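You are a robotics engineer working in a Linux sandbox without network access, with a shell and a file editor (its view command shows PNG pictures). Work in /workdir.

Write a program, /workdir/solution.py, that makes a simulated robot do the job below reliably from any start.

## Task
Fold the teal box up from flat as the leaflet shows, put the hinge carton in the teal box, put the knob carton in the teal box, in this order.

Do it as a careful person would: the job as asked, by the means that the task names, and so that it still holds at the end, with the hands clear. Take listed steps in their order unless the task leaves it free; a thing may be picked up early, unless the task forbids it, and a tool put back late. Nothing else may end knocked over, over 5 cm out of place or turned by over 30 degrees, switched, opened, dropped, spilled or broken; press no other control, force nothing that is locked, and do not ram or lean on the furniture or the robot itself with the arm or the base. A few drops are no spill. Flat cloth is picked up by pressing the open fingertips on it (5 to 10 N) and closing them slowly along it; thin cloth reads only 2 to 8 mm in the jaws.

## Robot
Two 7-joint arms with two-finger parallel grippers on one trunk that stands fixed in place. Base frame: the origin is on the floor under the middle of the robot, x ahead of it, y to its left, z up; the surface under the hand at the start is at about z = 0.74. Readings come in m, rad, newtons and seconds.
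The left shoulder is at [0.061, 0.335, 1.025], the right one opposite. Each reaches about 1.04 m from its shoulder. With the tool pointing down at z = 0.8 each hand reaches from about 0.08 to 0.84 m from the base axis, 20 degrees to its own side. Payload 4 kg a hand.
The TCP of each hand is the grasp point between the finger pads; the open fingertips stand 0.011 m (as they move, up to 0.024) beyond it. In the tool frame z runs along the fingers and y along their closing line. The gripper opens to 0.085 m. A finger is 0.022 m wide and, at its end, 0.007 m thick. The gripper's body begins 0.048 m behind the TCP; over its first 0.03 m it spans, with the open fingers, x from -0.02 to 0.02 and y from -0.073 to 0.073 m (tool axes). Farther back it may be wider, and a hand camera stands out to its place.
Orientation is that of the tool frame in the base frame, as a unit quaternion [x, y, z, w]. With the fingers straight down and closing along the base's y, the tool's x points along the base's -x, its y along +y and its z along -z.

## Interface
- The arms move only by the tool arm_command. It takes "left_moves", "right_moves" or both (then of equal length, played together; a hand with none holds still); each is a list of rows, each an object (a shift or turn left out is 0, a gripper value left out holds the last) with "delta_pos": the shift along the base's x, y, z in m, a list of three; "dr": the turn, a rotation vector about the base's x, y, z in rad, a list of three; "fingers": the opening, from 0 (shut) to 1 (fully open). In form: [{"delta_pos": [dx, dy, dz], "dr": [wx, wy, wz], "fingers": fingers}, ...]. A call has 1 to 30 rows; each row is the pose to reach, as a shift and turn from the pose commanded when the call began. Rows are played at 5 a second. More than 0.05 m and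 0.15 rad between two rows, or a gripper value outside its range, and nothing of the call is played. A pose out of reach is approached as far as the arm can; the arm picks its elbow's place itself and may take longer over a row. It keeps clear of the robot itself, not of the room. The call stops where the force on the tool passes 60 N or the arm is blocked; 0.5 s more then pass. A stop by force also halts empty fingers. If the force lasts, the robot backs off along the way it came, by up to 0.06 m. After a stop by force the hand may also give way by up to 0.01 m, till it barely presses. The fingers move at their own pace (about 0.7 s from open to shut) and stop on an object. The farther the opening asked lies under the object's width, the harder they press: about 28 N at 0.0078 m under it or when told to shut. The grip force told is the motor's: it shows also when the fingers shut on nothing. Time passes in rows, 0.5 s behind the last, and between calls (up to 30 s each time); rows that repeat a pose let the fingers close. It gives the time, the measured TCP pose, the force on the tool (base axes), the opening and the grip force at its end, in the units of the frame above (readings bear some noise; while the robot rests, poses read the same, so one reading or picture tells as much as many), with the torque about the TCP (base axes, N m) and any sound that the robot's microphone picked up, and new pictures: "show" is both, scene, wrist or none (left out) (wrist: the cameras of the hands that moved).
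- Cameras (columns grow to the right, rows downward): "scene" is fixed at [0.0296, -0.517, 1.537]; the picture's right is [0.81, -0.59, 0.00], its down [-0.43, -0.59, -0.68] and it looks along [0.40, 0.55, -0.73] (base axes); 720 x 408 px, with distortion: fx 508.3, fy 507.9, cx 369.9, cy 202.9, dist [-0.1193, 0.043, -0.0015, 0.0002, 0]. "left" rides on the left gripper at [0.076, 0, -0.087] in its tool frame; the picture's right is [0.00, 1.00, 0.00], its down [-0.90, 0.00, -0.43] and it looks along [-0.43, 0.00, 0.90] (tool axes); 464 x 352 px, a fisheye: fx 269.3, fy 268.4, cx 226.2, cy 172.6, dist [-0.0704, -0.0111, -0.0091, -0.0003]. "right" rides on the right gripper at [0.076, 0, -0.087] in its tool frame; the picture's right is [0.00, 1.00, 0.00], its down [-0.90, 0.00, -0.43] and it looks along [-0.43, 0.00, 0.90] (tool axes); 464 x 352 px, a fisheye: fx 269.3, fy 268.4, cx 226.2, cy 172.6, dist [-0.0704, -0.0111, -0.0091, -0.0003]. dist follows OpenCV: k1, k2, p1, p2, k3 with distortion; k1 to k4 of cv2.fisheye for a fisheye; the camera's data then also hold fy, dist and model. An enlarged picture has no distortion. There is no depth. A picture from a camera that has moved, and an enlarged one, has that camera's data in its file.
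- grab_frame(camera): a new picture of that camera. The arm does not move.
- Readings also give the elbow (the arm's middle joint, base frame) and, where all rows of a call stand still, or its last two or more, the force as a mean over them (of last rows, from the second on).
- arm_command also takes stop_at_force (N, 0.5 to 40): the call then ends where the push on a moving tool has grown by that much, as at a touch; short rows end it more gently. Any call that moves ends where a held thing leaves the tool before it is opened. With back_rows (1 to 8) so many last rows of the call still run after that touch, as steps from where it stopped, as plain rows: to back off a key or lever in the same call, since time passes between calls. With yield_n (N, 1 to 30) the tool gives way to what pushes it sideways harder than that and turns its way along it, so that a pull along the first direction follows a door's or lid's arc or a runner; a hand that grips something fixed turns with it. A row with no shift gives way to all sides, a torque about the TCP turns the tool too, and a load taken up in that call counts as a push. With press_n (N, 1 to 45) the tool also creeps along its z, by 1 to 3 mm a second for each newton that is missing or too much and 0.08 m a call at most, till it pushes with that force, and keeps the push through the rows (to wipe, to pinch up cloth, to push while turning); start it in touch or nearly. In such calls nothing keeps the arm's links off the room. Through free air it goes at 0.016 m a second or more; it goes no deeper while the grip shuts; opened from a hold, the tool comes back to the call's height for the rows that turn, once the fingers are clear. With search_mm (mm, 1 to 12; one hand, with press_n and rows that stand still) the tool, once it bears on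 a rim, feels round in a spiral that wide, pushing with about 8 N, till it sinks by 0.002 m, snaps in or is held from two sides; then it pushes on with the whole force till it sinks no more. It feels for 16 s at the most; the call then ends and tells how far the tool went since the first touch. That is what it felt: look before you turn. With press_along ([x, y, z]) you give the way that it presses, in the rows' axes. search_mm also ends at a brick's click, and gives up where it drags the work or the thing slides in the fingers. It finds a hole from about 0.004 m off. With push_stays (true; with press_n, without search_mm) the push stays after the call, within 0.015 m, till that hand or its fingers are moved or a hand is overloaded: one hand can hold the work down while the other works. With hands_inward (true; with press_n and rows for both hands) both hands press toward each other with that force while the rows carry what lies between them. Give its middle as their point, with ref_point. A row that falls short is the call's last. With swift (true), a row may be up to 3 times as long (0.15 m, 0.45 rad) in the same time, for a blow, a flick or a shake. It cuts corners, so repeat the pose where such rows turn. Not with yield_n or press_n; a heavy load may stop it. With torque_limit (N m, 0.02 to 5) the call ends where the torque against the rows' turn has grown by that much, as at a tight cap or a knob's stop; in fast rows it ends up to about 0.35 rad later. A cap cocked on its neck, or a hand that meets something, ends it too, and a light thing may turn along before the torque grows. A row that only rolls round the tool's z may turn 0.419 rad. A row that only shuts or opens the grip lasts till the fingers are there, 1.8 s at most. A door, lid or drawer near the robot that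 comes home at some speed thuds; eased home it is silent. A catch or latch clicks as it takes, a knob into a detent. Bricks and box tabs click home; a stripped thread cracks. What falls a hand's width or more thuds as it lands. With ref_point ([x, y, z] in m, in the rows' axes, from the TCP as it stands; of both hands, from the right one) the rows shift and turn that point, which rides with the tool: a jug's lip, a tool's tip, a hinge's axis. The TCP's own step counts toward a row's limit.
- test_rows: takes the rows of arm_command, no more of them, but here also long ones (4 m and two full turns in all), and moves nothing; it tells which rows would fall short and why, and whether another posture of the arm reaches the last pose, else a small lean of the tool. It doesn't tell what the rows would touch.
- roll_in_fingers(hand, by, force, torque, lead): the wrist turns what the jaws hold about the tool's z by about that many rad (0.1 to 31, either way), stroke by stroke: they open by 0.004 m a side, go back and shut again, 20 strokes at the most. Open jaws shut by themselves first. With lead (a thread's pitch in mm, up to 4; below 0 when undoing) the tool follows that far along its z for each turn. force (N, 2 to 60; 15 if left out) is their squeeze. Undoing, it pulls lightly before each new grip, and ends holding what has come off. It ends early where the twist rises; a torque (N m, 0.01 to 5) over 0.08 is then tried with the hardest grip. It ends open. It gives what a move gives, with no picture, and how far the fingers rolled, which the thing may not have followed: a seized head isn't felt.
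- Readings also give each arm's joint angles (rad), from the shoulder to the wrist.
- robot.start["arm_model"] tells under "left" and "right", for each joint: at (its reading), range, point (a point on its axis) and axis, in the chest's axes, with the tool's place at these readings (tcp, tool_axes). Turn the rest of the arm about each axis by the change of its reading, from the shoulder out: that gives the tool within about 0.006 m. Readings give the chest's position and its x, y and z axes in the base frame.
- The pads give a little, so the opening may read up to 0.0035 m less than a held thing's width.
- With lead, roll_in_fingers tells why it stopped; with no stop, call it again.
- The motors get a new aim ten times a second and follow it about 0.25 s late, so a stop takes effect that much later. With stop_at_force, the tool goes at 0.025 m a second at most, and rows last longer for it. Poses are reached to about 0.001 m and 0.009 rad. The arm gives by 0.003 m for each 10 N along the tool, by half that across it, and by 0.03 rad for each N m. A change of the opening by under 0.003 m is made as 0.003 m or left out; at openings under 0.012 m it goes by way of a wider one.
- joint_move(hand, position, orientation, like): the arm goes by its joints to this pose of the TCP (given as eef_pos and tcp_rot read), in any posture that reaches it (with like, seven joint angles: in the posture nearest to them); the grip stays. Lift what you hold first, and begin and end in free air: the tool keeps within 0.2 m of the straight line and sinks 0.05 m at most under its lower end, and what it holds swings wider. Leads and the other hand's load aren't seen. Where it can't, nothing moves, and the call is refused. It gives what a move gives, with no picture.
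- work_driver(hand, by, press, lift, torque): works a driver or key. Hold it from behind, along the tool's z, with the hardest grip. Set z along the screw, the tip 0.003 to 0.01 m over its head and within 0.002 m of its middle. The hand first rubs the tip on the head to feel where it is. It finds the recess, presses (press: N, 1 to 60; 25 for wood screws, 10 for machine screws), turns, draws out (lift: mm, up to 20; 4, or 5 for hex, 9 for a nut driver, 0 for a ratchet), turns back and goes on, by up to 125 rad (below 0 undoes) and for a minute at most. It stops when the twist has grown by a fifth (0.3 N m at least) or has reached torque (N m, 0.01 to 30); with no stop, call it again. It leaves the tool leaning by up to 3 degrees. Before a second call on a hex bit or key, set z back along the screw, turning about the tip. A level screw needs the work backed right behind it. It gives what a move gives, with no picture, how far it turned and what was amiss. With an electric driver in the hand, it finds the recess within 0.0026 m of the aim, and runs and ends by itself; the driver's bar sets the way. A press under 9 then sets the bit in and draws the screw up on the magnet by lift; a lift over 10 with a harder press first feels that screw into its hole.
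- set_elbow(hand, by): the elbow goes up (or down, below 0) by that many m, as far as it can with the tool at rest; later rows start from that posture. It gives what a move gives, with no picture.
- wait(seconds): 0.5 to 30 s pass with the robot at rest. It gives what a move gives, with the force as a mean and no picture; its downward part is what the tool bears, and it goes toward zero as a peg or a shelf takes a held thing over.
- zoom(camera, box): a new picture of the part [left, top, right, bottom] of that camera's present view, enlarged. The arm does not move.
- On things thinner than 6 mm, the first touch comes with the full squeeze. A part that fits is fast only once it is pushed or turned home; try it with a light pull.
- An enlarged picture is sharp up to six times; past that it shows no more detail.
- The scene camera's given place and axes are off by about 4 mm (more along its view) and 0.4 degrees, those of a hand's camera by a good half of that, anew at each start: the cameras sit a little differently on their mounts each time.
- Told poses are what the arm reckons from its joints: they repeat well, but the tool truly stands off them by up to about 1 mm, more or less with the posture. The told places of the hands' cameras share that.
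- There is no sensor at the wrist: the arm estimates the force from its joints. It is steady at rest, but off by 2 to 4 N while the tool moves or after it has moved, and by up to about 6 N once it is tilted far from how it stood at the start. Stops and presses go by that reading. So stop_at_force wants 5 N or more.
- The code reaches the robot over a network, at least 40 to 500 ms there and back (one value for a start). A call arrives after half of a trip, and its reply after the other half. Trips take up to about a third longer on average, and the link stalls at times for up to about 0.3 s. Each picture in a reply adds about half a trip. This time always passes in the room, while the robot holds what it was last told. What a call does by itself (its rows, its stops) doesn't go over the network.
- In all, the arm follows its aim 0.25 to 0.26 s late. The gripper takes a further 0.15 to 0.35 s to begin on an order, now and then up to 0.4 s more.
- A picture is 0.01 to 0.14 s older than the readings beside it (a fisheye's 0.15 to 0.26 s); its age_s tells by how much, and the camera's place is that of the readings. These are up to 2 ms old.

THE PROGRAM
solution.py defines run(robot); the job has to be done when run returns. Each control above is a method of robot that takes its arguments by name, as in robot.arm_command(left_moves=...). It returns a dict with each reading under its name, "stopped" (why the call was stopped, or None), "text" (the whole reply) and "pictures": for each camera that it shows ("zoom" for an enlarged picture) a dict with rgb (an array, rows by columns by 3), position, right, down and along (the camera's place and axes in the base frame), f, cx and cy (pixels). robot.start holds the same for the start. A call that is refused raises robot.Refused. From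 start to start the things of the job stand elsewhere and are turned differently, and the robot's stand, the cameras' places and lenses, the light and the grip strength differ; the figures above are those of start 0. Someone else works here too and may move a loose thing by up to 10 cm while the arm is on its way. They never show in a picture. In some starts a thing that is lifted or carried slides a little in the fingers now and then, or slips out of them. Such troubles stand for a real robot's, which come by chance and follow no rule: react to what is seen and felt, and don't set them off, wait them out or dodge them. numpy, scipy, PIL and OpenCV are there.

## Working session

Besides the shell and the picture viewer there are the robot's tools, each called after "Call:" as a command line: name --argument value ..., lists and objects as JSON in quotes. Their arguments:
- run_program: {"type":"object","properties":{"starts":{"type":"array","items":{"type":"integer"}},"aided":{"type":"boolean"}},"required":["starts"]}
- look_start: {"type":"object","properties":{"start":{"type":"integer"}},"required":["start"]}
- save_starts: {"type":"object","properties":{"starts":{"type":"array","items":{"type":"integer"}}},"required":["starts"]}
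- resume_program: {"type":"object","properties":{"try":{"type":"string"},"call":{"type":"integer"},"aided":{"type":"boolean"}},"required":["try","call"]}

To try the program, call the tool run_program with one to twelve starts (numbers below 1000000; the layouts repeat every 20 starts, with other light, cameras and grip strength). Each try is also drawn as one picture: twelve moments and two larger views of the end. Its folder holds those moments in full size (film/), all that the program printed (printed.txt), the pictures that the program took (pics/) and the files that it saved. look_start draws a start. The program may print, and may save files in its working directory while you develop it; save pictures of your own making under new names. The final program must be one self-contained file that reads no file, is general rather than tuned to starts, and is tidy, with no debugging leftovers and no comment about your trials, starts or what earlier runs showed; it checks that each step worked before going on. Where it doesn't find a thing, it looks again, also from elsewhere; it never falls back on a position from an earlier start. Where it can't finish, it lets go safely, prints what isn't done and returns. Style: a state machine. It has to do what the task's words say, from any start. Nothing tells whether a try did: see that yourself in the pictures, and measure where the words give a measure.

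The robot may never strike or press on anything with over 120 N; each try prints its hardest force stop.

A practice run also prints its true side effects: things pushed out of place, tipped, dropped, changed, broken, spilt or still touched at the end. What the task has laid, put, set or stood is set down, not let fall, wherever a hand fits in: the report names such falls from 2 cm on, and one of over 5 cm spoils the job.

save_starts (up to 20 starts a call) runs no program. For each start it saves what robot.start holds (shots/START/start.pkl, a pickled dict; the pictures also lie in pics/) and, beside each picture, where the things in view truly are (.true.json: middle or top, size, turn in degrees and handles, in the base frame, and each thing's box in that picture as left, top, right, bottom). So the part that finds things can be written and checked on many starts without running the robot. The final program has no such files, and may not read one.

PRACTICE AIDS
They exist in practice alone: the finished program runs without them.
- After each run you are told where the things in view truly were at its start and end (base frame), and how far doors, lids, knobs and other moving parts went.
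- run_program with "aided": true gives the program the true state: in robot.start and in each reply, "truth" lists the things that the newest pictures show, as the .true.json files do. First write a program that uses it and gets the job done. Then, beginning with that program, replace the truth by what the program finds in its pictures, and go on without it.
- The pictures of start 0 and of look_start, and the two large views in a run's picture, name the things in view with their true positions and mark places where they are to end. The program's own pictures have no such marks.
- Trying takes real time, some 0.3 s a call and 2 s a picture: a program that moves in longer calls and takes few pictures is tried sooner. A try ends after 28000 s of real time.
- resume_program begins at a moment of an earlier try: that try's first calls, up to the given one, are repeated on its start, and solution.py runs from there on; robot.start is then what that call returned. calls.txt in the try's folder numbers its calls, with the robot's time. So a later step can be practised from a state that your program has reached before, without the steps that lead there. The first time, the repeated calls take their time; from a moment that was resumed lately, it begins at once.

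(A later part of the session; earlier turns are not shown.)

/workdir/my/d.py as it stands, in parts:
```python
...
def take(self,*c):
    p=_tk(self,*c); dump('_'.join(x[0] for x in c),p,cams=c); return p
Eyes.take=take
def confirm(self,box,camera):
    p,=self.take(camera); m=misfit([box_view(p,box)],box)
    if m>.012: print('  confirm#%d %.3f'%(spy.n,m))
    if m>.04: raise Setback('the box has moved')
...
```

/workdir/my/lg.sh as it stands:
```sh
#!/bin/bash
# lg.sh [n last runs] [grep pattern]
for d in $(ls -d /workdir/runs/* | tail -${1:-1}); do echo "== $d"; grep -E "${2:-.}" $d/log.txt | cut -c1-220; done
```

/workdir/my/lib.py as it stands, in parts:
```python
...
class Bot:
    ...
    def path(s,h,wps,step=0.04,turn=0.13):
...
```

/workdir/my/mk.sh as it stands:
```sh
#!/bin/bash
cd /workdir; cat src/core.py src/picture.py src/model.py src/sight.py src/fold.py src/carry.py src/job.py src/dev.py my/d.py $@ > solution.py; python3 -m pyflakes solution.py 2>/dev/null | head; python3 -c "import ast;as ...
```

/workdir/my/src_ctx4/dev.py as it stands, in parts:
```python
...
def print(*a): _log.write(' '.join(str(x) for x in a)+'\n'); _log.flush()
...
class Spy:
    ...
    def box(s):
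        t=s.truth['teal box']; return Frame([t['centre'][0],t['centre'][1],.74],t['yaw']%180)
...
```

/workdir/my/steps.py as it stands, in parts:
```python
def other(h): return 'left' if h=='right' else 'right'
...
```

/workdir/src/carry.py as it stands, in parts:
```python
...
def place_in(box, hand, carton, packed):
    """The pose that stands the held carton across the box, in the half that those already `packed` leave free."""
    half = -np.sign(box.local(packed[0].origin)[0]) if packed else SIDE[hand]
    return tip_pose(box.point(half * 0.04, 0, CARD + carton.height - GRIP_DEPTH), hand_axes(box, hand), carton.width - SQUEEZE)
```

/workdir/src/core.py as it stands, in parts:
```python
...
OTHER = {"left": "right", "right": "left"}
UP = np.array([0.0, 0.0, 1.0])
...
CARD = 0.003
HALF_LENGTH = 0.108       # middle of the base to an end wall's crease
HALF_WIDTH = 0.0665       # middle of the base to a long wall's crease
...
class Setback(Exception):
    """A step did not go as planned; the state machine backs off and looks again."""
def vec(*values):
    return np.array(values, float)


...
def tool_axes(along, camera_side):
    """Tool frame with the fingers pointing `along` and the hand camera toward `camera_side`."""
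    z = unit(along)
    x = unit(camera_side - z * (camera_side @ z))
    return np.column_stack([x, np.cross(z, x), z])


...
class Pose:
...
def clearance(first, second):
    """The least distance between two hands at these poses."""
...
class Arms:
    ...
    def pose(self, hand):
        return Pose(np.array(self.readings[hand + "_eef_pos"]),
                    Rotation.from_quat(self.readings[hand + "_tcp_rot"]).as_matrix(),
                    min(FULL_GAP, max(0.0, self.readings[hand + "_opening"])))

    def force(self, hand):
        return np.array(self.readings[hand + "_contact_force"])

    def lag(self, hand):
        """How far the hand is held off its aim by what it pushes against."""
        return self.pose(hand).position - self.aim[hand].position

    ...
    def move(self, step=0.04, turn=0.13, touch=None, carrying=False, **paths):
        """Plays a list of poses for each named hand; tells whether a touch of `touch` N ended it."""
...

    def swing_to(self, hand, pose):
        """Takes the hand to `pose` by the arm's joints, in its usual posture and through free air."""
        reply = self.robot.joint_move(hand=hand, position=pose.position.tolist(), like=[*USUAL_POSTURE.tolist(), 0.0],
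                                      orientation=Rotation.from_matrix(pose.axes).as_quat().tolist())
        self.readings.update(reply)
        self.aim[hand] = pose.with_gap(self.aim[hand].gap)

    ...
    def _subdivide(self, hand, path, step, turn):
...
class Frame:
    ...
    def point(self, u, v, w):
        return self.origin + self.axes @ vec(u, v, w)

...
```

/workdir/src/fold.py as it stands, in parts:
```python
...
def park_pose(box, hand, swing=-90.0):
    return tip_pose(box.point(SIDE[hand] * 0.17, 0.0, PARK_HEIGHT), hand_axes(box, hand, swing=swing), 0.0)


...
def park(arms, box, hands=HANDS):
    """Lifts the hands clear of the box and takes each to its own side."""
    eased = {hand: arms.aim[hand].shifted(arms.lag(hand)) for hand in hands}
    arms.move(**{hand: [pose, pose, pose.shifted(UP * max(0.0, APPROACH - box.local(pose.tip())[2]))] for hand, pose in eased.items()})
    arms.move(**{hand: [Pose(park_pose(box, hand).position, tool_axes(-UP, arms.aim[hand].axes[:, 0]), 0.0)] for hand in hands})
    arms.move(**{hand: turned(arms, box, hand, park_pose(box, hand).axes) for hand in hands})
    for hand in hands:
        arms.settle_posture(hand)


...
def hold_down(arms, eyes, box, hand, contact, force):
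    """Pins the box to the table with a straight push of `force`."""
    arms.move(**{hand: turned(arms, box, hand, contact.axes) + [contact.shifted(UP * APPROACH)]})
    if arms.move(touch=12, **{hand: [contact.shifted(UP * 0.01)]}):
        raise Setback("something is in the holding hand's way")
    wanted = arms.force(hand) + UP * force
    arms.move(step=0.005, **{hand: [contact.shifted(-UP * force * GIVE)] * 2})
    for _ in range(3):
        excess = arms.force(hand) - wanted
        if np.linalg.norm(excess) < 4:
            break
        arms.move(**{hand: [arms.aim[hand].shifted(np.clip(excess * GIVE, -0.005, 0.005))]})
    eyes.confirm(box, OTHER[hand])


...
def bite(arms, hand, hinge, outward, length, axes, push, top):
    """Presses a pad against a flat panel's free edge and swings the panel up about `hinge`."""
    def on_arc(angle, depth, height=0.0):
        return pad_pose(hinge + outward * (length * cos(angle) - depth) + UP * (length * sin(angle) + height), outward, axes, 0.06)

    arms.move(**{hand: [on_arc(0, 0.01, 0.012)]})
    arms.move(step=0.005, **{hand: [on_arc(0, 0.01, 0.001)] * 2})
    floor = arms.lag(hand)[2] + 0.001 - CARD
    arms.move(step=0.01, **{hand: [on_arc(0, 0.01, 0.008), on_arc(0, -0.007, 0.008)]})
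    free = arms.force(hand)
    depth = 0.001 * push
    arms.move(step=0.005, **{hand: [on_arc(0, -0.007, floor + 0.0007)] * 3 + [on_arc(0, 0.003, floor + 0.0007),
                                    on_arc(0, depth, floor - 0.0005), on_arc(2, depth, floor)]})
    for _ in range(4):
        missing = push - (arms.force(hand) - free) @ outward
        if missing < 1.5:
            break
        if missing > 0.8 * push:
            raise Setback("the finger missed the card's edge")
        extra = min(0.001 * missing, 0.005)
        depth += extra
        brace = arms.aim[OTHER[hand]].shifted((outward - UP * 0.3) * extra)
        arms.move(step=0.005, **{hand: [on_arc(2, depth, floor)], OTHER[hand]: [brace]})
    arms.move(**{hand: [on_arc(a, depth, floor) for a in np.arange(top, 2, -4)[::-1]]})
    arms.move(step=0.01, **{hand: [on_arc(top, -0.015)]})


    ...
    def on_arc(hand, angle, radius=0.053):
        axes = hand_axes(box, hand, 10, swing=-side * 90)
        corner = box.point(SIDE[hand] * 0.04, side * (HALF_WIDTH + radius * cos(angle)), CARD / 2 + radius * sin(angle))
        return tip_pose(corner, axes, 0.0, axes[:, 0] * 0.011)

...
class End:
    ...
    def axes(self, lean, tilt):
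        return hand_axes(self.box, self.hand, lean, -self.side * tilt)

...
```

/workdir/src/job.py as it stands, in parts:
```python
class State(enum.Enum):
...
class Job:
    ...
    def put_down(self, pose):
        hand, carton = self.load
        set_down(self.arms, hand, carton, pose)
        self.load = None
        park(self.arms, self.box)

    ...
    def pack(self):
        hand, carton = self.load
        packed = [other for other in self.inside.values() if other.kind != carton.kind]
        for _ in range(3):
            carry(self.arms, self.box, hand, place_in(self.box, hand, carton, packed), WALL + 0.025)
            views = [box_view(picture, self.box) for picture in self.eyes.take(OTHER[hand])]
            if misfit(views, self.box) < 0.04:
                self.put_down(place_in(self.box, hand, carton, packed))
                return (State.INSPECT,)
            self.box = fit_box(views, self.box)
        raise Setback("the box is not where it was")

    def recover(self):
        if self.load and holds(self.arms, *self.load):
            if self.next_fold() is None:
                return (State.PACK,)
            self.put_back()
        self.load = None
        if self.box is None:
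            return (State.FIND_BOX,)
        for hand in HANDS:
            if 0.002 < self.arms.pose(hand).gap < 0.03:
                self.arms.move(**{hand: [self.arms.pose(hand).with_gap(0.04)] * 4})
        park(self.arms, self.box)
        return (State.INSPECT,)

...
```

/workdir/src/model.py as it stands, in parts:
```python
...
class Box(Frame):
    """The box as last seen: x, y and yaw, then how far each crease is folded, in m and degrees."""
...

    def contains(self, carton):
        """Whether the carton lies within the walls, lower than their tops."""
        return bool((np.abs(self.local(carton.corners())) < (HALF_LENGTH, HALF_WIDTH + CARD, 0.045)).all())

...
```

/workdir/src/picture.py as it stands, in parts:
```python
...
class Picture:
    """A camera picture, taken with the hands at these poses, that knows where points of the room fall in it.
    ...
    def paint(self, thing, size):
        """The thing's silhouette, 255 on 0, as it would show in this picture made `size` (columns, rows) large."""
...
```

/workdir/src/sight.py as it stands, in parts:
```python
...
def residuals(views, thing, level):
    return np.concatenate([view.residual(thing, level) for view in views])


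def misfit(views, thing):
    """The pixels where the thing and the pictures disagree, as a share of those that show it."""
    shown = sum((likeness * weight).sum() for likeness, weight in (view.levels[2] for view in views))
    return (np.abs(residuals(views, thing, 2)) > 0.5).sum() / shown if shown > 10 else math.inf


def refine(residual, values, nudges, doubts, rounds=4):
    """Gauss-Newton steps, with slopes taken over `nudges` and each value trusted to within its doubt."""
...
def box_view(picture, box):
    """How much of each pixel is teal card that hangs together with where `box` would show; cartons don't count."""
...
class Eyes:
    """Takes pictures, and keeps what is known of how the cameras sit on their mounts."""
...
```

```bash
cd /workdir && sed -n '/^def bite/,/^def holder_poses/p' runs/045_start6/solution.py; grep -h "^#\|depth\|EXC" runs/047_start17/log.txt | head -30 | cut -c1-160
```

```text
def bite(arms, hand, hinge, outward, length, axes, push, top):
    """Presses a pad against a flat panel's free edge and swings the panel up about `hinge`."""
    def on_arc(angle, depth, height=0.0):
        return pad_pose(hinge + outward * (length * cos(angle) - depth) + UP * (length * sin(angle) + height), outward, axes, 0.06)

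    arms.move(**{hand: [on_arc(0, -0.008, 0.01)]})
    free = arms.force(hand)
    arms.move(step=0.005, **{hand: [on_arc(0, -0.008, -0.002)] * 2})
    floor = arms.lag(hand)[2] - 0.002
    depth = 0.001 * push
    arms.move(step=0.005, **{hand: [on_arc(0, -0.008, floor - 0.0005), on_arc(0, depth, floor - 0.0005), on_arc(2, depth, floor)]})
    for _ in range(4):
        missing = push - (arms.force(hand) - free) @ outward
        if missing < 1.5:
            break
        if missing > 0.8 * push:
            raise Setback("the finger missed the card's edge")
        extra = min(0.001 * missing, 0.005)
        depth += extra
        brace = arms.aim[OTHER[hand]].shifted((outward - UP * 0.3) * extra)
        arms.move(step=0.005, **{hand: [on_arc(2, depth, floor)], OTHER[hand]: [brace]})
    print('depth=%.1f missing %.1f' % (depth * 1000, missing))
    arms.move(**{hand: [on_arc(a, depth, floor) for a in np.arange(top, 2, -4)[::-1]]})
    arms.move(step=0.01, **{hand: [on_arc(top, -0.015)]})


def holder_poses(box, hand, side, farther=0.0):
#1 l:0,108,102.7 e-1,0,-1 F1,-1,0 o60.8 
#2 r:-16,-22,17.7 e1,0,0 F-1,1,1 
#3 r:-16,-22,6.6 e0,0,16 F-9,7,31 
#4 r:-16,-22,6.4 e4,-2,20 F-4,3,34 
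#5 r:-16,-22,6.3 e5,-3,22 F-3,3,38 
#6 r:-16,-22,6.2 e5,-8,22 F-1,-3,37 
#7 l:0,109,12.8 e0,1,-1 F2,-1,1 o60.8 r:-16,-22,6.2 e5,-8,22 F-1,-3,36 
#8 l:0,109,1.0 e0,1,0 F1,-1,1 o60.8 r:-16,-22,6.1 e5,-8,22 F-1,-3,36 
#9 l:-1,104,-0.2 e-1,21,-4 F-5,40,-4 o64.2 r:-16,-22,6.1 e5,-8,22 F-1,-3,35 
depth=18.0 missing -22.6
#10 l:0,69,40.1 e0,0,0 F0,0,0 o60.0 r:-16,-22,6.1 e5,-8,22 F-1,-3,36 
#11 l:0,102,41.9 e0,1,0 F-1,-1,-1 o60.0 r:-16,-22,6.1 e5,-8,22 F-1,-3,36 c34
#12 l:0,102,99.9 e0,0,0 F1,1,0 o60.0 r:-16,-21,100.2 e0,0,0 F-1,0,-1 
#13 l:170,0,220.1 e0,1,0 F-2,0,-3 r:-169,0,220.1 e0,0,0 F0,0,-1 
#14 l:170,0,219.3 e0,1,-1 F0,1,1 r:-169,0,219.9 e0,0,0 F0,1,0 
```

```bash
cd /workdir && cat > my/v.py <<'EOF'
import sys,glob,pickle,time,os
src=lambda n:open('/workdir/src/%s.py'%n).read()
for n in 'core picture model sight fold carry job'.split(): exec(src(n))
np.set_printoptions(precision=1,suppress=True,linewidth=200)
def load(run,n):
    f=glob.glob('/workdir/runs/%s*/pk%03d_*.pkl'%(run,n))[0]; return loadf(f)
def loadf(f):
    d=pickle.load(open(f,'rb'))
    d['P']=[Picture(p,d['mounts'].get(c,np.zeros(6)),[Pose(**h) for h in hs]) for (p,hs),c in zip(d['pics'],d['cams'])]; return d
def overlay(view,thing,sc=2):
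    rgb=view.picture.rgb; im=cv2.resize(rgb[...,::-1],None,fx=sc,fy=sc,interpolation=cv2.INTER_CUBIC)
    w=cv2.resize(view.levels[1][1],im.shape[1::-1])<.5; im[w]=im[w]*.8+(50,0,0)
    if thing is not None: im[cv2.Canny(view.picture.paint(thing,im.shape[1::-1]),50,100)>0]=(0,0,255)
    return im
def sheet(ims,cols=2):
    h=max(i.shape[0] for i in ims); w=max(i.shape[1] for i in ims)
    ims=[np.pad(i,((0,h-i.shape[0]),(0,w-i.shape[1]),(0,0))) for i in ims]
    while len(ims)%cols: ims.append(ims[0]*0)
    cv2.imwrite('/workdir/my/a.png',np.vstack([np.hstack(ims[i:i+cols]) for i in range(0,len(ims),cols)]))
EOF
cat > my/v6.py <<'EOF'
exec(open('/workdir/my/v.py').read())
ims=[]
for n in sys.argv[2].split(','):
    d=load(sys.argv[1],int(n)); b=Box(d['box'])
    for p in d['P']:
        if p.rgb.shape[1]>500: continue
        v=box_view(p,b); print(n,misfit([v],b)); ims.append(overlay(v,b,1.5))
sheet(ims,2)
EOF
python3 my/v6.py 048_start0 74,111
```

```text
74 0.03205993940109251
111 0.0395857848693217
```

View /workdir/my/a.png

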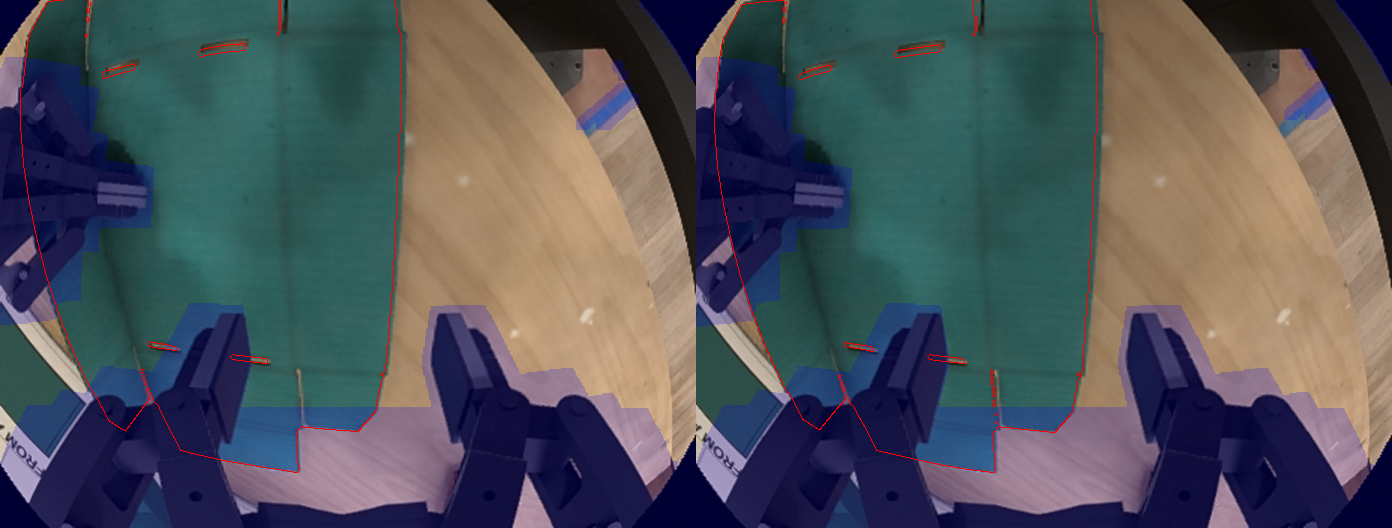

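```bash
cd /workdir && cat > my/ed.py <<'EOF'
class F:
    def __init__(s,n): s.p='/workdir/'+(n if '/' in n else 'src/%s.py'%n); s.t=open(s.p).read()
    def rep(s,a,b):
        assert a in s.t,a
        s.t=s.t.replace(a,b); open(s.p,'w').write(s.t); return s
    def cut(s,a,b,new):
        i=s.t.index(a); j=s.t.index(b,i) if b else len(s.t); s.t=s.t[:i]+new+s.t[j:]; open(s.p,'w').write(s.t); return s
EOF
python3 - <<'EOF'
import sys; sys.path.insert(0,'/workdir/my'); from ed import F
F('sight').cut('    def confirm',None,'''    def locate(self, box, camera):
        """The box where this camera shows it now, folded as it was."""
        views = [box_view(picture, box) for picture in self.take(camera)]
        place, folds = box.values[:3], box.values[3:]
        for level in (8, 4, 2):
            place = refine(lambda place: residuals(views, Box(vec(*place, *folds)), level), place,
                           level * vec(0.001, 0.001, 0.4), vec(0.02, 0.02, 5))
        found = Box(vec(*place, *folds))
        if misfit(views, found) > 0.15:
            raise Setback("the box is not where it was")
        return found
''')
F('model').rep('''    def contains(self, carton):''','''    def offset(self, other):
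        """How far the corners of the base are, at most, from those of `other`."""
        return max(np.linalg.norm(self.point(u, v, 0) - other.point(u, v, 0))
                   for u in (-HALF_LENGTH, HALF_LENGTH) for v in (-HALF_WIDTH, HALF_WIDTH))

    def contains(self, carton):''')
F('fold').rep('''    eyes.confirm(box, OTHER[hand])
''','''    if eyes.locate(box, OTHER[hand]).offset(box) > 0.008:
        raise Setback("the box has moved")
''').cut('''    arms.move(**{hand: [on_arc(0, 0.01, 0.012)]})''','''    for _ in range(4):
        missing''','''    arms.move(**{hand: [on_arc(0, 0.01, 0.012)]})
    arms.move(step=0.005, **{hand: [on_arc(0, 0.01, 0.001)] * 2})
    table = arms.pose(hand).position[2] - CARD
    arms.move(step=0.01, **{hand: [on_arc(0, 0.01, 0.008), on_arc(0, -0.007, 0.008)]})
    free = arms.force(hand)
    floor = -0.002
    for _ in range(3):
        arms.move(step=0.005, **{hand: [on_arc(0, -0.007, floor)] * 2})
        sunk = table - arms.pose(hand).position[2]      # where the card lies at the table's edge, nothing bears the finger
        print('sunk %.1f lag %.1f' % (sunk * 1000, arms.lag(hand)[2] * 1000))
        if sunk < 0.0005:
            break
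        floor += sunk + 0.0008
    floor += max(0.0, arms.lag(hand)[2] - 0.0005)
    depth = 0.001 * push
    arms.move(step=0.005, **{hand: [on_arc(0, -0.007, floor), on_arc(0, depth, floor), on_arc(2, depth, floor + 0.0005)]})
    floor += 0.0005
''').rep('''    arms.move(**{hand: [Pose(park_pose(box, hand).position, tool_axes(-UP, arms.aim[hand].axes[:, 0]), 0.0)] for hand in hands})
''','''    arms.take_turns({hand: Pose(park_pose(box, hand).position, tool_axes(-UP, arms.aim[hand].axes[:, 0]), 0.0) for hand in hands})
''')
F('core').rep('''    def swing_to(self''','''    def take_turns(self, goals):
        """Takes the hands to their goals one after the other, in the order that keeps them farther apart."""
        rows = {hand: self._subdivide(hand, [goal], 0.02, 0.13) for hand, goal in goals.items()}

        def room(first):
            return min([clearance(pose, self.aim[OTHER[first]]) for pose in rows[first]]
                       + [clearance(pose, goals[first]) for pose in rows.get(OTHER[first], ())])

        for hand in sorted(goals, key=room, reverse=True):
            self.move(**{hand: [goals[hand]]})

    def swing_to(self''')
F('job').cut('''            views = [box_view(picture, self.box) for picture in self.eyes.take(OTHER[hand])]''','''    def recover''','''            expected, self.box = self.box, self.eyes.locate(self.box, OTHER[hand])
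            if self.box.offset(expected) < 0.008:
                self.put_down(place_in(expected, hand, carton, packed))
                return (State.INSPECT,)
        raise Setback("the box keeps moving")

''')
F('my/d.py').cut('def confirm','_fc=','''_lo=Eyes.locate
def locate(self,box,camera):
    b=_lo(self,box,camera)
    if b.offset(box)>.003: print('  locate#%d off %.1f'%(spy.n,b.offset(box)*1000))
    return b
Eyes.locate=locate
''')
EOF
my/mk.sh
```

```text
(no output)
```

Call:
run_program --starts '[0,17]' --aided true

```text
start 0: the program ran to its end; ended at 792 s after 403 calls; force stops 0; side effects: none; picture: runs/050_start0/film.png
truly, at the start (base frame, m): teal box middle [0.465, -0.081, 0.741], turned 47.0 degrees; hinge carton middle [0.482, 0.276, 0.754], turned 142.0 degrees; teal box inside top [0.462, -0.079, 0.743], turned 47.0 degrees; knob carton middle [0.379, -0.346, 0.754], turned -152.0 degrees; teal box left front ear middle [0.444, -0.246, 0.741], turned to 0.0 degrees (shut 90.0, open 0.0); teal box left wall top middle [0.346, -0.209, 0.741], turned to 0.0 degrees (shut 90.0, open 0.0); teal box left outer wall middle [0.37, -0.184, 0.741], turned to 0.0 degrees (shut 90.0, open 0.0); teal box left inner wall middle [0.323, -0.234, 0.741], turned to 0.0 degrees (shut 90.0, open 0.0); teal box right back ear middle [0.486, 0.083, 0.741], turned to 0.0 degrees (shut 90.0, open 0.0); teal box front wall middle [0.537, -0.148, 0.741], turned to 0.0 degrees (shut 90.0, open 0.0); teal box back wall middle [0.393, -0.014, 0.741], turned to 0.0 degrees (shut 90.0, open 0.0); teal box right outer wall middle [0.561, 0.021, 0.741], turned to 0.0 degrees (shut 90.0, open 0.0); teal box right wall top middle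 [0.584, 0.047, 0.741], turned to 0.0 degrees (shut 90.0, open 0.0); teal box right inner wall middle [0.608, 0.072, 0.741], turned to 0.0 degrees (shut 90.0, open 0.0); teal box left back ear middle [0.302, -0.114, 0.741], turned to 0.0 degrees (shut 90.0, open 0.0); teal box right front ear middle [0.628, -0.049, 0.741], turned to 0.0 degrees (shut 90.0, open 0.0)
truly, at the end (base frame, m): teal box middle [0.477, -0.051, 0.741], turned 53.0 degrees; hinge carton middle [0.482, 0.276, 0.754], turned 142.0 degrees; teal box inside top [0.473, -0.049, 0.743], turned 53.0 degrees; knob carton middle [0.379, -0.346, 0.754], turned -152.0 degrees; teal box right wall top middle [0.54, 0.033, 0.805], turned to 89.7 degrees (shut 90.0, open 0.0); teal box right outer wall middle [0.542, 0.036, 0.773], turned to 89.6 degrees (shut 90.0, open 0.0); teal box right inner wall middle [0.537, 0.03, 0.774], turned to 89.7 degrees (shut 90.0, open 0.0); teal box left inner wall middle [0.355, -0.214, 0.765], turned to 31.2 degrees (shut 90.0, open 0.0); teal box left front ear middle [0.441, -0.162, 0.772], turned to 79.2 degrees (shut 90.0, open 0.0); teal box right front ear middle [0.57, 0.011, 0.772], turned to 89.6 degrees (shut 90.0, open 0.0); teal box left back ear middle [0.381, -0.117, 0.771], turned to 80.0 degrees (shut 90.0, open 0.0); teal box left wall top middle [0.372, -0.191, 0.747], turned to -1.0 degrees (shut 90.0, open 0.0); teal box left outer wall middle [0.393, -0.163, 0.744], turned to 5.0 degrees (shut 90.0, open 0.0); leaflet middle [0.781, 0.004, 0.873], turned -92.0 degrees; teal box back wall middle [0.424, -0.012, 0.773], turned to 91.2 degrees (shut 90.0, open 0.0); teal box front wall middle [0.53, -0.091, 0.773], turned to 88.5 degrees (shut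 90.0, open 0.0)
truly, parts that move: teal box left front ear turns from 90 (shut) to 0 (open) degrees: 0 at the start, -17.1 to 157.3 on the way, 79.2 at the end; teal box left wall top turns from 90 (shut) to 0 (open) degrees: 0 at the start, -1.4 to 8.5 on the way, -1 at the end; teal box left outer wall turns from 90 (shut) to 0 (open) degrees: 0 at the start, 0 to 5 on the way, 5 at the end; teal box left inner wall turns from 90 (shut) to 0 (open) degrees: 0 at the start, 0 to 64.1 on the way, 31.2 at the end; teal box right back ear turns from 90 (shut) to 0 (open) degrees: 0 at the start, -22.7 to 153.6 on the way, 89.6 at the end; teal box front wall turns from 90 (shut) to 0 (open) degrees: 0 at the start, 0 to 142.5 on the way, 88.5 at the end; teal box back wall turns from 90 (shut) to 0 (open) degrees: 0 at the start, 0 to 144.6 on the way, 91.2 at the end; teal box right outer wall turns from 90 (shut) to 0 (open) degrees: 0 at the start, 0 to 90.5 on the way, 89.6 at the end

start 17: the program ran to its end; ended at 856 s after 453 calls; force stops 0; side effects: none; picture: runs/050_start17/film.png
truly, at the start (base frame, m): teal box middle [0.388, 0.079, 0.741], turned -87.0 degrees; hinge carton middle [0.492, 0.415, 0.754], turned 117.0 degrees; teal box inside top [0.392, 0.079, 0.743], turned -87.0 degrees; knob carton middle [0.549, -0.208, 0.754], turned 1.0 degrees; teal box left inner wall middle [0.377, 0.288, 0.741], turned to 0.0 degrees (shut 90.0, open 0.0); teal box left back ear middle [0.478, 0.219, 0.741], turned to 0.0 degrees (shut 90.0, open 0.0); teal box left wall top middle [0.379, 0.254, 0.741], turned to 0.0 degrees (shut 90.0, open 0.0); leaflet middle [0.711, 0.206, 0.873], turned -83.0 degrees; teal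 box left outer wall middle [0.381, 0.219, 0.741], turned to 0.0 degrees (shut 90.0, open 0.0); teal box right inner wall middle [0.399, -0.13, 0.741], turned to 0.0 degrees (shut 90.0, open 0.0); teal box right wall top middle [0.397, -0.095, 0.741], turned to 0.0 degrees (shut 90.0, open 0.0); teal box right outer wall middle [0.395, -0.061, 0.741], turned to 0.0 degrees (shut 90.0, open 0.0); teal box right back ear middle [0.492, -0.051, 0.741], turned to 0.0 degrees (shut 90.0, open 0.0); teal box right front ear middle [0.298, -0.061, 0.741], turned to 0.0 degrees (shut 90.0, open 0.0); teal box left front ear middle [0.284, 0.209, 0.741], turned to 0.0 degrees (shut 90.0, open 0.0); teal box back wall middle [0.486, 0.084, 0.741], turned to 0.0 degrees (shut 90.0, open 0.0)
truly, at the end (base frame, m): teal box middle [0.386, 0.088, 0.741], turned -82.0 degrees; hinge carton middle [0.381, 0.127, 0.757], turned 98.0 degrees; teal box inside top [0.39, 0.088, 0.743], turned -82.0 degrees; knob carton middle [0.391, 0.048, 0.757], turned -82.0 degrees; teal box left wall top middle [0.372, 0.192, 0.804], turned to 91.6 degrees (shut 90.0, open 0.0); teal box right wall top middle [0.4, -0.017, 0.805], turned to 89.4 degrees (shut 90.0, open 0.0); teal box left outer wall middle [0.372, 0.195, 0.773], turned to 89.6 degrees (shut 90.0, open 0.0); teal box right outer wall middle [0.401, -0.02, 0.773], turned to 89.6 degrees (shut 90.0, open 0.0); teal box left inner wall middle [0.373, 0.188, 0.773], turned to 87.8 degrees (shut 90.0, open 0.0); teal box right inner wall middle [0.4, -0.013, 0.774], turned to 89.9 degrees (shut 90.0, open 0.0); teal box left back ear middle [0.409, 0.197, 0.772], turned to 89.6 degrees (shut 90.0, open 0.0); teal box right back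 ear middle [0.437, -0.012, 0.772], turned to 89.6 degrees (shut 90.0, open 0.0); teal box front wall middle [0.32, 0.079, 0.773], turned to 89.3 degrees (shut 90.0, open 0.0); teal box back wall middle [0.453, 0.096, 0.773], turned to 89.3 degrees (shut 90.0, open 0.0); leaflet middle [0.711, 0.206, 0.873], turned -83.0 degrees
truly, parts that move: teal box left inner wall turns from 90 (shut) to 0 (open) degrees: 0 at the start, 0 to 125.3 on the way, 87.8 at the end; teal box left back ear turns from 90 (shut) to 0 (open) degrees: 0 at the start, -14.6 to 156.5 on the way, 89.6 at the end; teal box left wall top turns from 90 (shut) to 0 (open) degrees: 0 at the start, -0.3 to 92.9 on the way, 91.6 at the end; teal box left outer wall turns from 90 (shut) to 0 (open) degrees: 0 at the start, 0 to 90.8 on the way, 89.6 at the end; teal box right inner wall turns from 90 (shut) to 0 (open) degrees: 0 at the start, 0 to 124.5 on the way, 89.9 at the end; teal box right wall top turns from 90 (shut) to 0 (open) degrees: 0 at the start, -1.5 to 90.7 on the way, 89.4 at the end; teal box right outer wall turns from 90 (shut) to 0 (open) degrees: 0 at the start, 0 to 90.5 on the way, 89.6 at the end; teal box right back ear turns from 90 (shut) to 0 (open) degrees: 0 at the start, -14.6 to 157.5 on the way, 89.6 at the end
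```

```bash
cd /workdir && my/lg.sh 2
```

```text
== /workdir/runs/050_start0
#0 FIND_BOX
  see#13 m0.000 [ 1.   1.9 -0.1] 5/0 2 6/0 6/0 12/0 3 1 3 1 -1
#13 CALIBRATE
  mounts [ 0.8 -2.9  0.1 -0.2 -0.  -0.1] [ 1.7 -2.   1.9  0.1  0.4  0.1]
  see#27 m0.000 [ 1.2 -1.3  0.1] -2 0 1 1 1 1 0 2 1 -1
#27 LIFT_WALL -1
sunk 0.4 lag 2.0
  see#50 m0.000 [ 1.5 -1.5  0.1] 16 0 1 1 2 2 0 0 1 0
#50 RAISE_WALL -1
  see#71 m0.000 [ 1.3 -1.   0. ] 85 1 -5 0 -4 1 1 -1 1 0
#71 LIFT_WALL 1
  locate#78 off 3.2
sunk -0.3 lag 2.5
  see#93 m0.000 [ 1.8 -1.1 -0.2] 82 18 -5 -1 -4 1 1 -1 1 -1
#93 RAISE_WALL 1
  see#112 m0.000 [ 1.3 -1.4  0.1] 81 85 -5 -11 -4 -10 2 -4 1 -1
#112 FOLD_EAR right -1
  see#133 m0.000 [ 1.6 -0.9  0.3] 76 85 -5 -11 80 -10 2 -4 3 -5
#133 FOLD_EAR left -1
  see#151 m0.000 [ 1.4 -1.4  0.2] 75 85 81 -11 81 -11 3 -6/0 3 -5
#151 FOLD_EAR left 1
  see#169 m0.000 [ 0.5 -0.9  0.2] 75 77 81 79 81 -11 2 -3 3 -5
#169 FOLD_EAR right 1
  see#188 m0.000 [ 1.  -1.   0.3] 75 76 81 80 81 80 3 -5/0 2 -3
#188 LIFT_END left
sunk -0.7 lag 2.5
  see#211 m0.001 [ 1.5 -1.4  0.3] 75 76 81 79 81 80 0 32 2 -4
#211 ROLL_END left
#223 r:-26,12,100.2 e-1,0,0 F-1,-2,0 c8
pinch 0.0092
#234 l:106,-26,18.2 e1,-1,17 F-4,1,2 o10.0  heard: click, click stopped in row 11 (left hand): the held thing left the tool; the commanded pose is now the measured one
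  > press gap 0.009 F 30 38 d1,3,-0.3  Fw=88 LFe=90 LNe=90 Liw=90 Low=90 Lwt=91 Nw=91 RFe=76 RNe=78
  see#248 m0.001 [ 0.1 -0.7  0.8] 88 92 87 96/90 77 79 90 177 2 -3
#248 LIFT_END right
sunk -0.3 lag 1.9
  see#271 m0.001 [ 0.4 -0.6  0.3] 88 91 87 96/90 77 79 90 177 0 30
#271 ROLL_END right
pinch 0.0028
  see#297 m0.001 [ 0.4 -0.  -0.1] 88 90 87 96/90 77 81 90 175 2 29
#297 ROLL_END right
pinch 0.0028
  see#322 m0.000 [ 0.6 -0.7  0.2] 88 91 88 96/90 78 81 90 176 4 29
#322 ROLL_END right
pinch 0.0028
  see#348 m0.000 [ 0.5 -0.2  0.3] 88 89 87 96/90 79 81 90 176 4 31
#348 ROLL_END right
pinch 0.0028
  see#373 m0.001 [ 0.8 -0.9  0.2] 88 89 87 96/90 79 81 90 174/179 4 31
#373 ROLL_END right
pinch 0.0028
  see#398 m0.000 [-0.7  0.2  0.6] 87 93 88 96/90 80 81 90 175 4 32
#398 GIVE_UP ROLL_END
Gave up trying to roll an end wall and latch it. Not done: fold the teal box, put the hinge carton in the box, put the knob carton in the box.
#398 RECOVER
== /workdir/runs/050_start17
#0 FIND_BOX
  see#13 m0.000 [3.7 1.8 0.3] -5 0 5/0 3 7/0 -4 0 2 4 -8/0
#13 CALIBRATE
  mounts [ 1.4  1.1 -4.4 -0.1  0.  -0.1] [ 0.9  0.4  4.4 -0.1  0.2 -0.1]
  see#27 m0.000 [2.3 0.1 0.1] -4 0 1 0 0 2 1 -3 2 -2
#27 LIFT_WALL -1
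sunk -0.4 lag 1.9
  see#50 m0.000 [2.4 0.2 0.1] 17 0 2 0 3 1 0 0 0 2
#50 RAISE_WALL -1
  see#71 m0.000 [2.4 0.  0.2] 84 0 -1 1 -1 1 0 0 0 0
#71 LIFT_WALL 1
  locate#79 off 3.4
sunk 0.9 lag 0.8
sunk 0.9 lag -0.9
sunk -2.0 lag 0.3
Could not lift a long wall: the finger missed the card's edge
#87 RECOVER
  see#94 m0.000 [ 2.2 -0.4  0.2] 82 0 -1 1 -1 1 0 -1 2 -3
#94 LIFT_WALL 1
  locate#102 off 3.5
sunk 0.9 lag 0.7
sunk 1.3 lag -1.4
sunk -1.8 lag -0.4
Could not lift a long wall: the finger missed the card's edge
#110 RECOVER
  see#117 m0.000 [1.7 0.3 0.1] 81 0 -1 1 -1 1 0 -1 0 1
#117 LIFT_WALL 1
  locate#125 off 3.3
sunk 1.4 lag 0.3
sunk -0.8 lag 0.3
  see#141 m0.000 [2.2 0.3 0.1] 81 19 -1 -1 -1 -1 1 -1 0 1
#141 RAISE_WALL 1
  see#159 m0.000 [ 2.4 -0.5  0.2] 81 84 -1 -7 -1 -7 1 -3 2 -2
#159 FOLD_EAR left -1
  see#179 m0.000 [ 2.3 -0.1  0.1] 76 84 81 -7 -1 -7 2 -4 2 -3
#179 FOLD_EAR right -1
  see#196 m0.000 [2.4 0.4 0.2] 74 84 82 -6 82 -7 1 -3 3 -4
#196 FOLD_EAR right 1
  see#213 m0.000 [2.4 0.4 0.1] 74 76 82 -7 81 79 2 -4 2 -3
#213 FOLD_EAR left 1
  see#231 m0.000 [2.8 0.1 0.2] 74 75 81 80 82 79 2 -4 4 -8/0
#231 LIFT_END left
sunk -0.3 lag 1.7
  see#253 m0.001 [ 2.3 -0.2  0.4] 74 75 81 80 82 79 0 28 3 -7/0
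#253 ROLL_END left
pinch 0.0091
#276 l:105,22,15.1 e0,-2,15 F-1,-3,0 o9.5  heard: click, click stopped in row 10 (left hand): the held thing left the tool; the commanded pose is now the measured one
  > press gap 0.009 F 35 40 d-2,1,0.6  Fw=88 LFe=90 LNe=90 Liw=88 Low=90 Lwt=93 Nw=89 RFe=78 RNe=77
  see#290 m0.000 [1.6 0.2 0.4] 88 90 89 90 80 79 90 177 2 -4
#290 LIFT_END right
sunk -0.2 lag 2.1
  see#312 m0.000 [1.8 0.2 0.3] 88 90 87 91 80 79 90 177 -1 29
#312 ROLL_END right
#323 l:26,-11,99.3 e1,0,-1 F0,-1,0 c11
pinch 0.0027
  see#336 m0.000 [-0.6 -0.4  0.5] 87 94 86 86 76 82 90 177 2 34
#336 ROLL_END right
pinch 0.0027
  see#359 m0.000 [ 1.4 -0.5  0.3] 88 92 89 87 77 82 90 177 5 32
#359 ROLL_END right
#370 l:25,-11,99.5 e0,1,-1 F-1,0,-2 c11
pinch 0.0091
#376 r:-104,24,20.3 e0,-1,19 F0,3,3 o9.1  stopped in row 5 (right hand): the held thing left the tool; the commanded pose is now the measured one
#377 r:-103,23,15.8 e1,-1,15 F-6,8,34 o9.5  heard: click, click
  > press gap 0.009 F 34 41 d2,1,-1.3  Fw=89 LFe=90 LNe=90 Liw=88 Low=90 Lwt=92 Nw=89 RFe=90 RNe=90 Riw=90 Row=90 Rwt=91
  see#390 m0.000 [ 0.4 -0.6 -0.2] 88 91 87 89 87 96/90 91 177 90 177
#390 FETCH hinge carton
  carton#394 h 3 [ 1.  -5.8  0.  -1.1] 
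  carton#401 h 1 [ 1.6 -0.7  0.2 -0. ] 
  carton#404 h 1 [ 1.4 -1.   0.3 -0. ] 
#407 PACK
#412 l:40,0,16.4 e0,0,12 F1,0,-2 o51.3  stopped in row 3 (left hand): the force on the tool changed by as much as was asked; the commanded pose now li
  see#421 m0.000 [ 0.1 -0.6 -0.2] 88 91 85 90 86 96/90 91 177 91 177 h[40. -1.  4.]
#421 FETCH knob carton
  carton#425 k 3 [ 3.4 -0.9 -0.   0. ] 
  carton#432 k 1 [ 0.8 -0.  -0.1 -0.3] 
  carton#435 k 1 [ 0.6 -0.5 -0.2 -0.5] 
#438 PACK
#444 r:-40,0,15.1 e0,0,11 F0,1,4 o44.1  stopped in row 3 (right hand): the force on the tool changed by as much as was asked; the commanded pose now l
The box is folded and both cartons are in it.
  see#453 m0.002 [ 0.1 -0.4 -0.2] 88 91 86 90 86 97/90 91 177 90 177 h[38. -1.  5.] k[-40.  -1.   6.]
```

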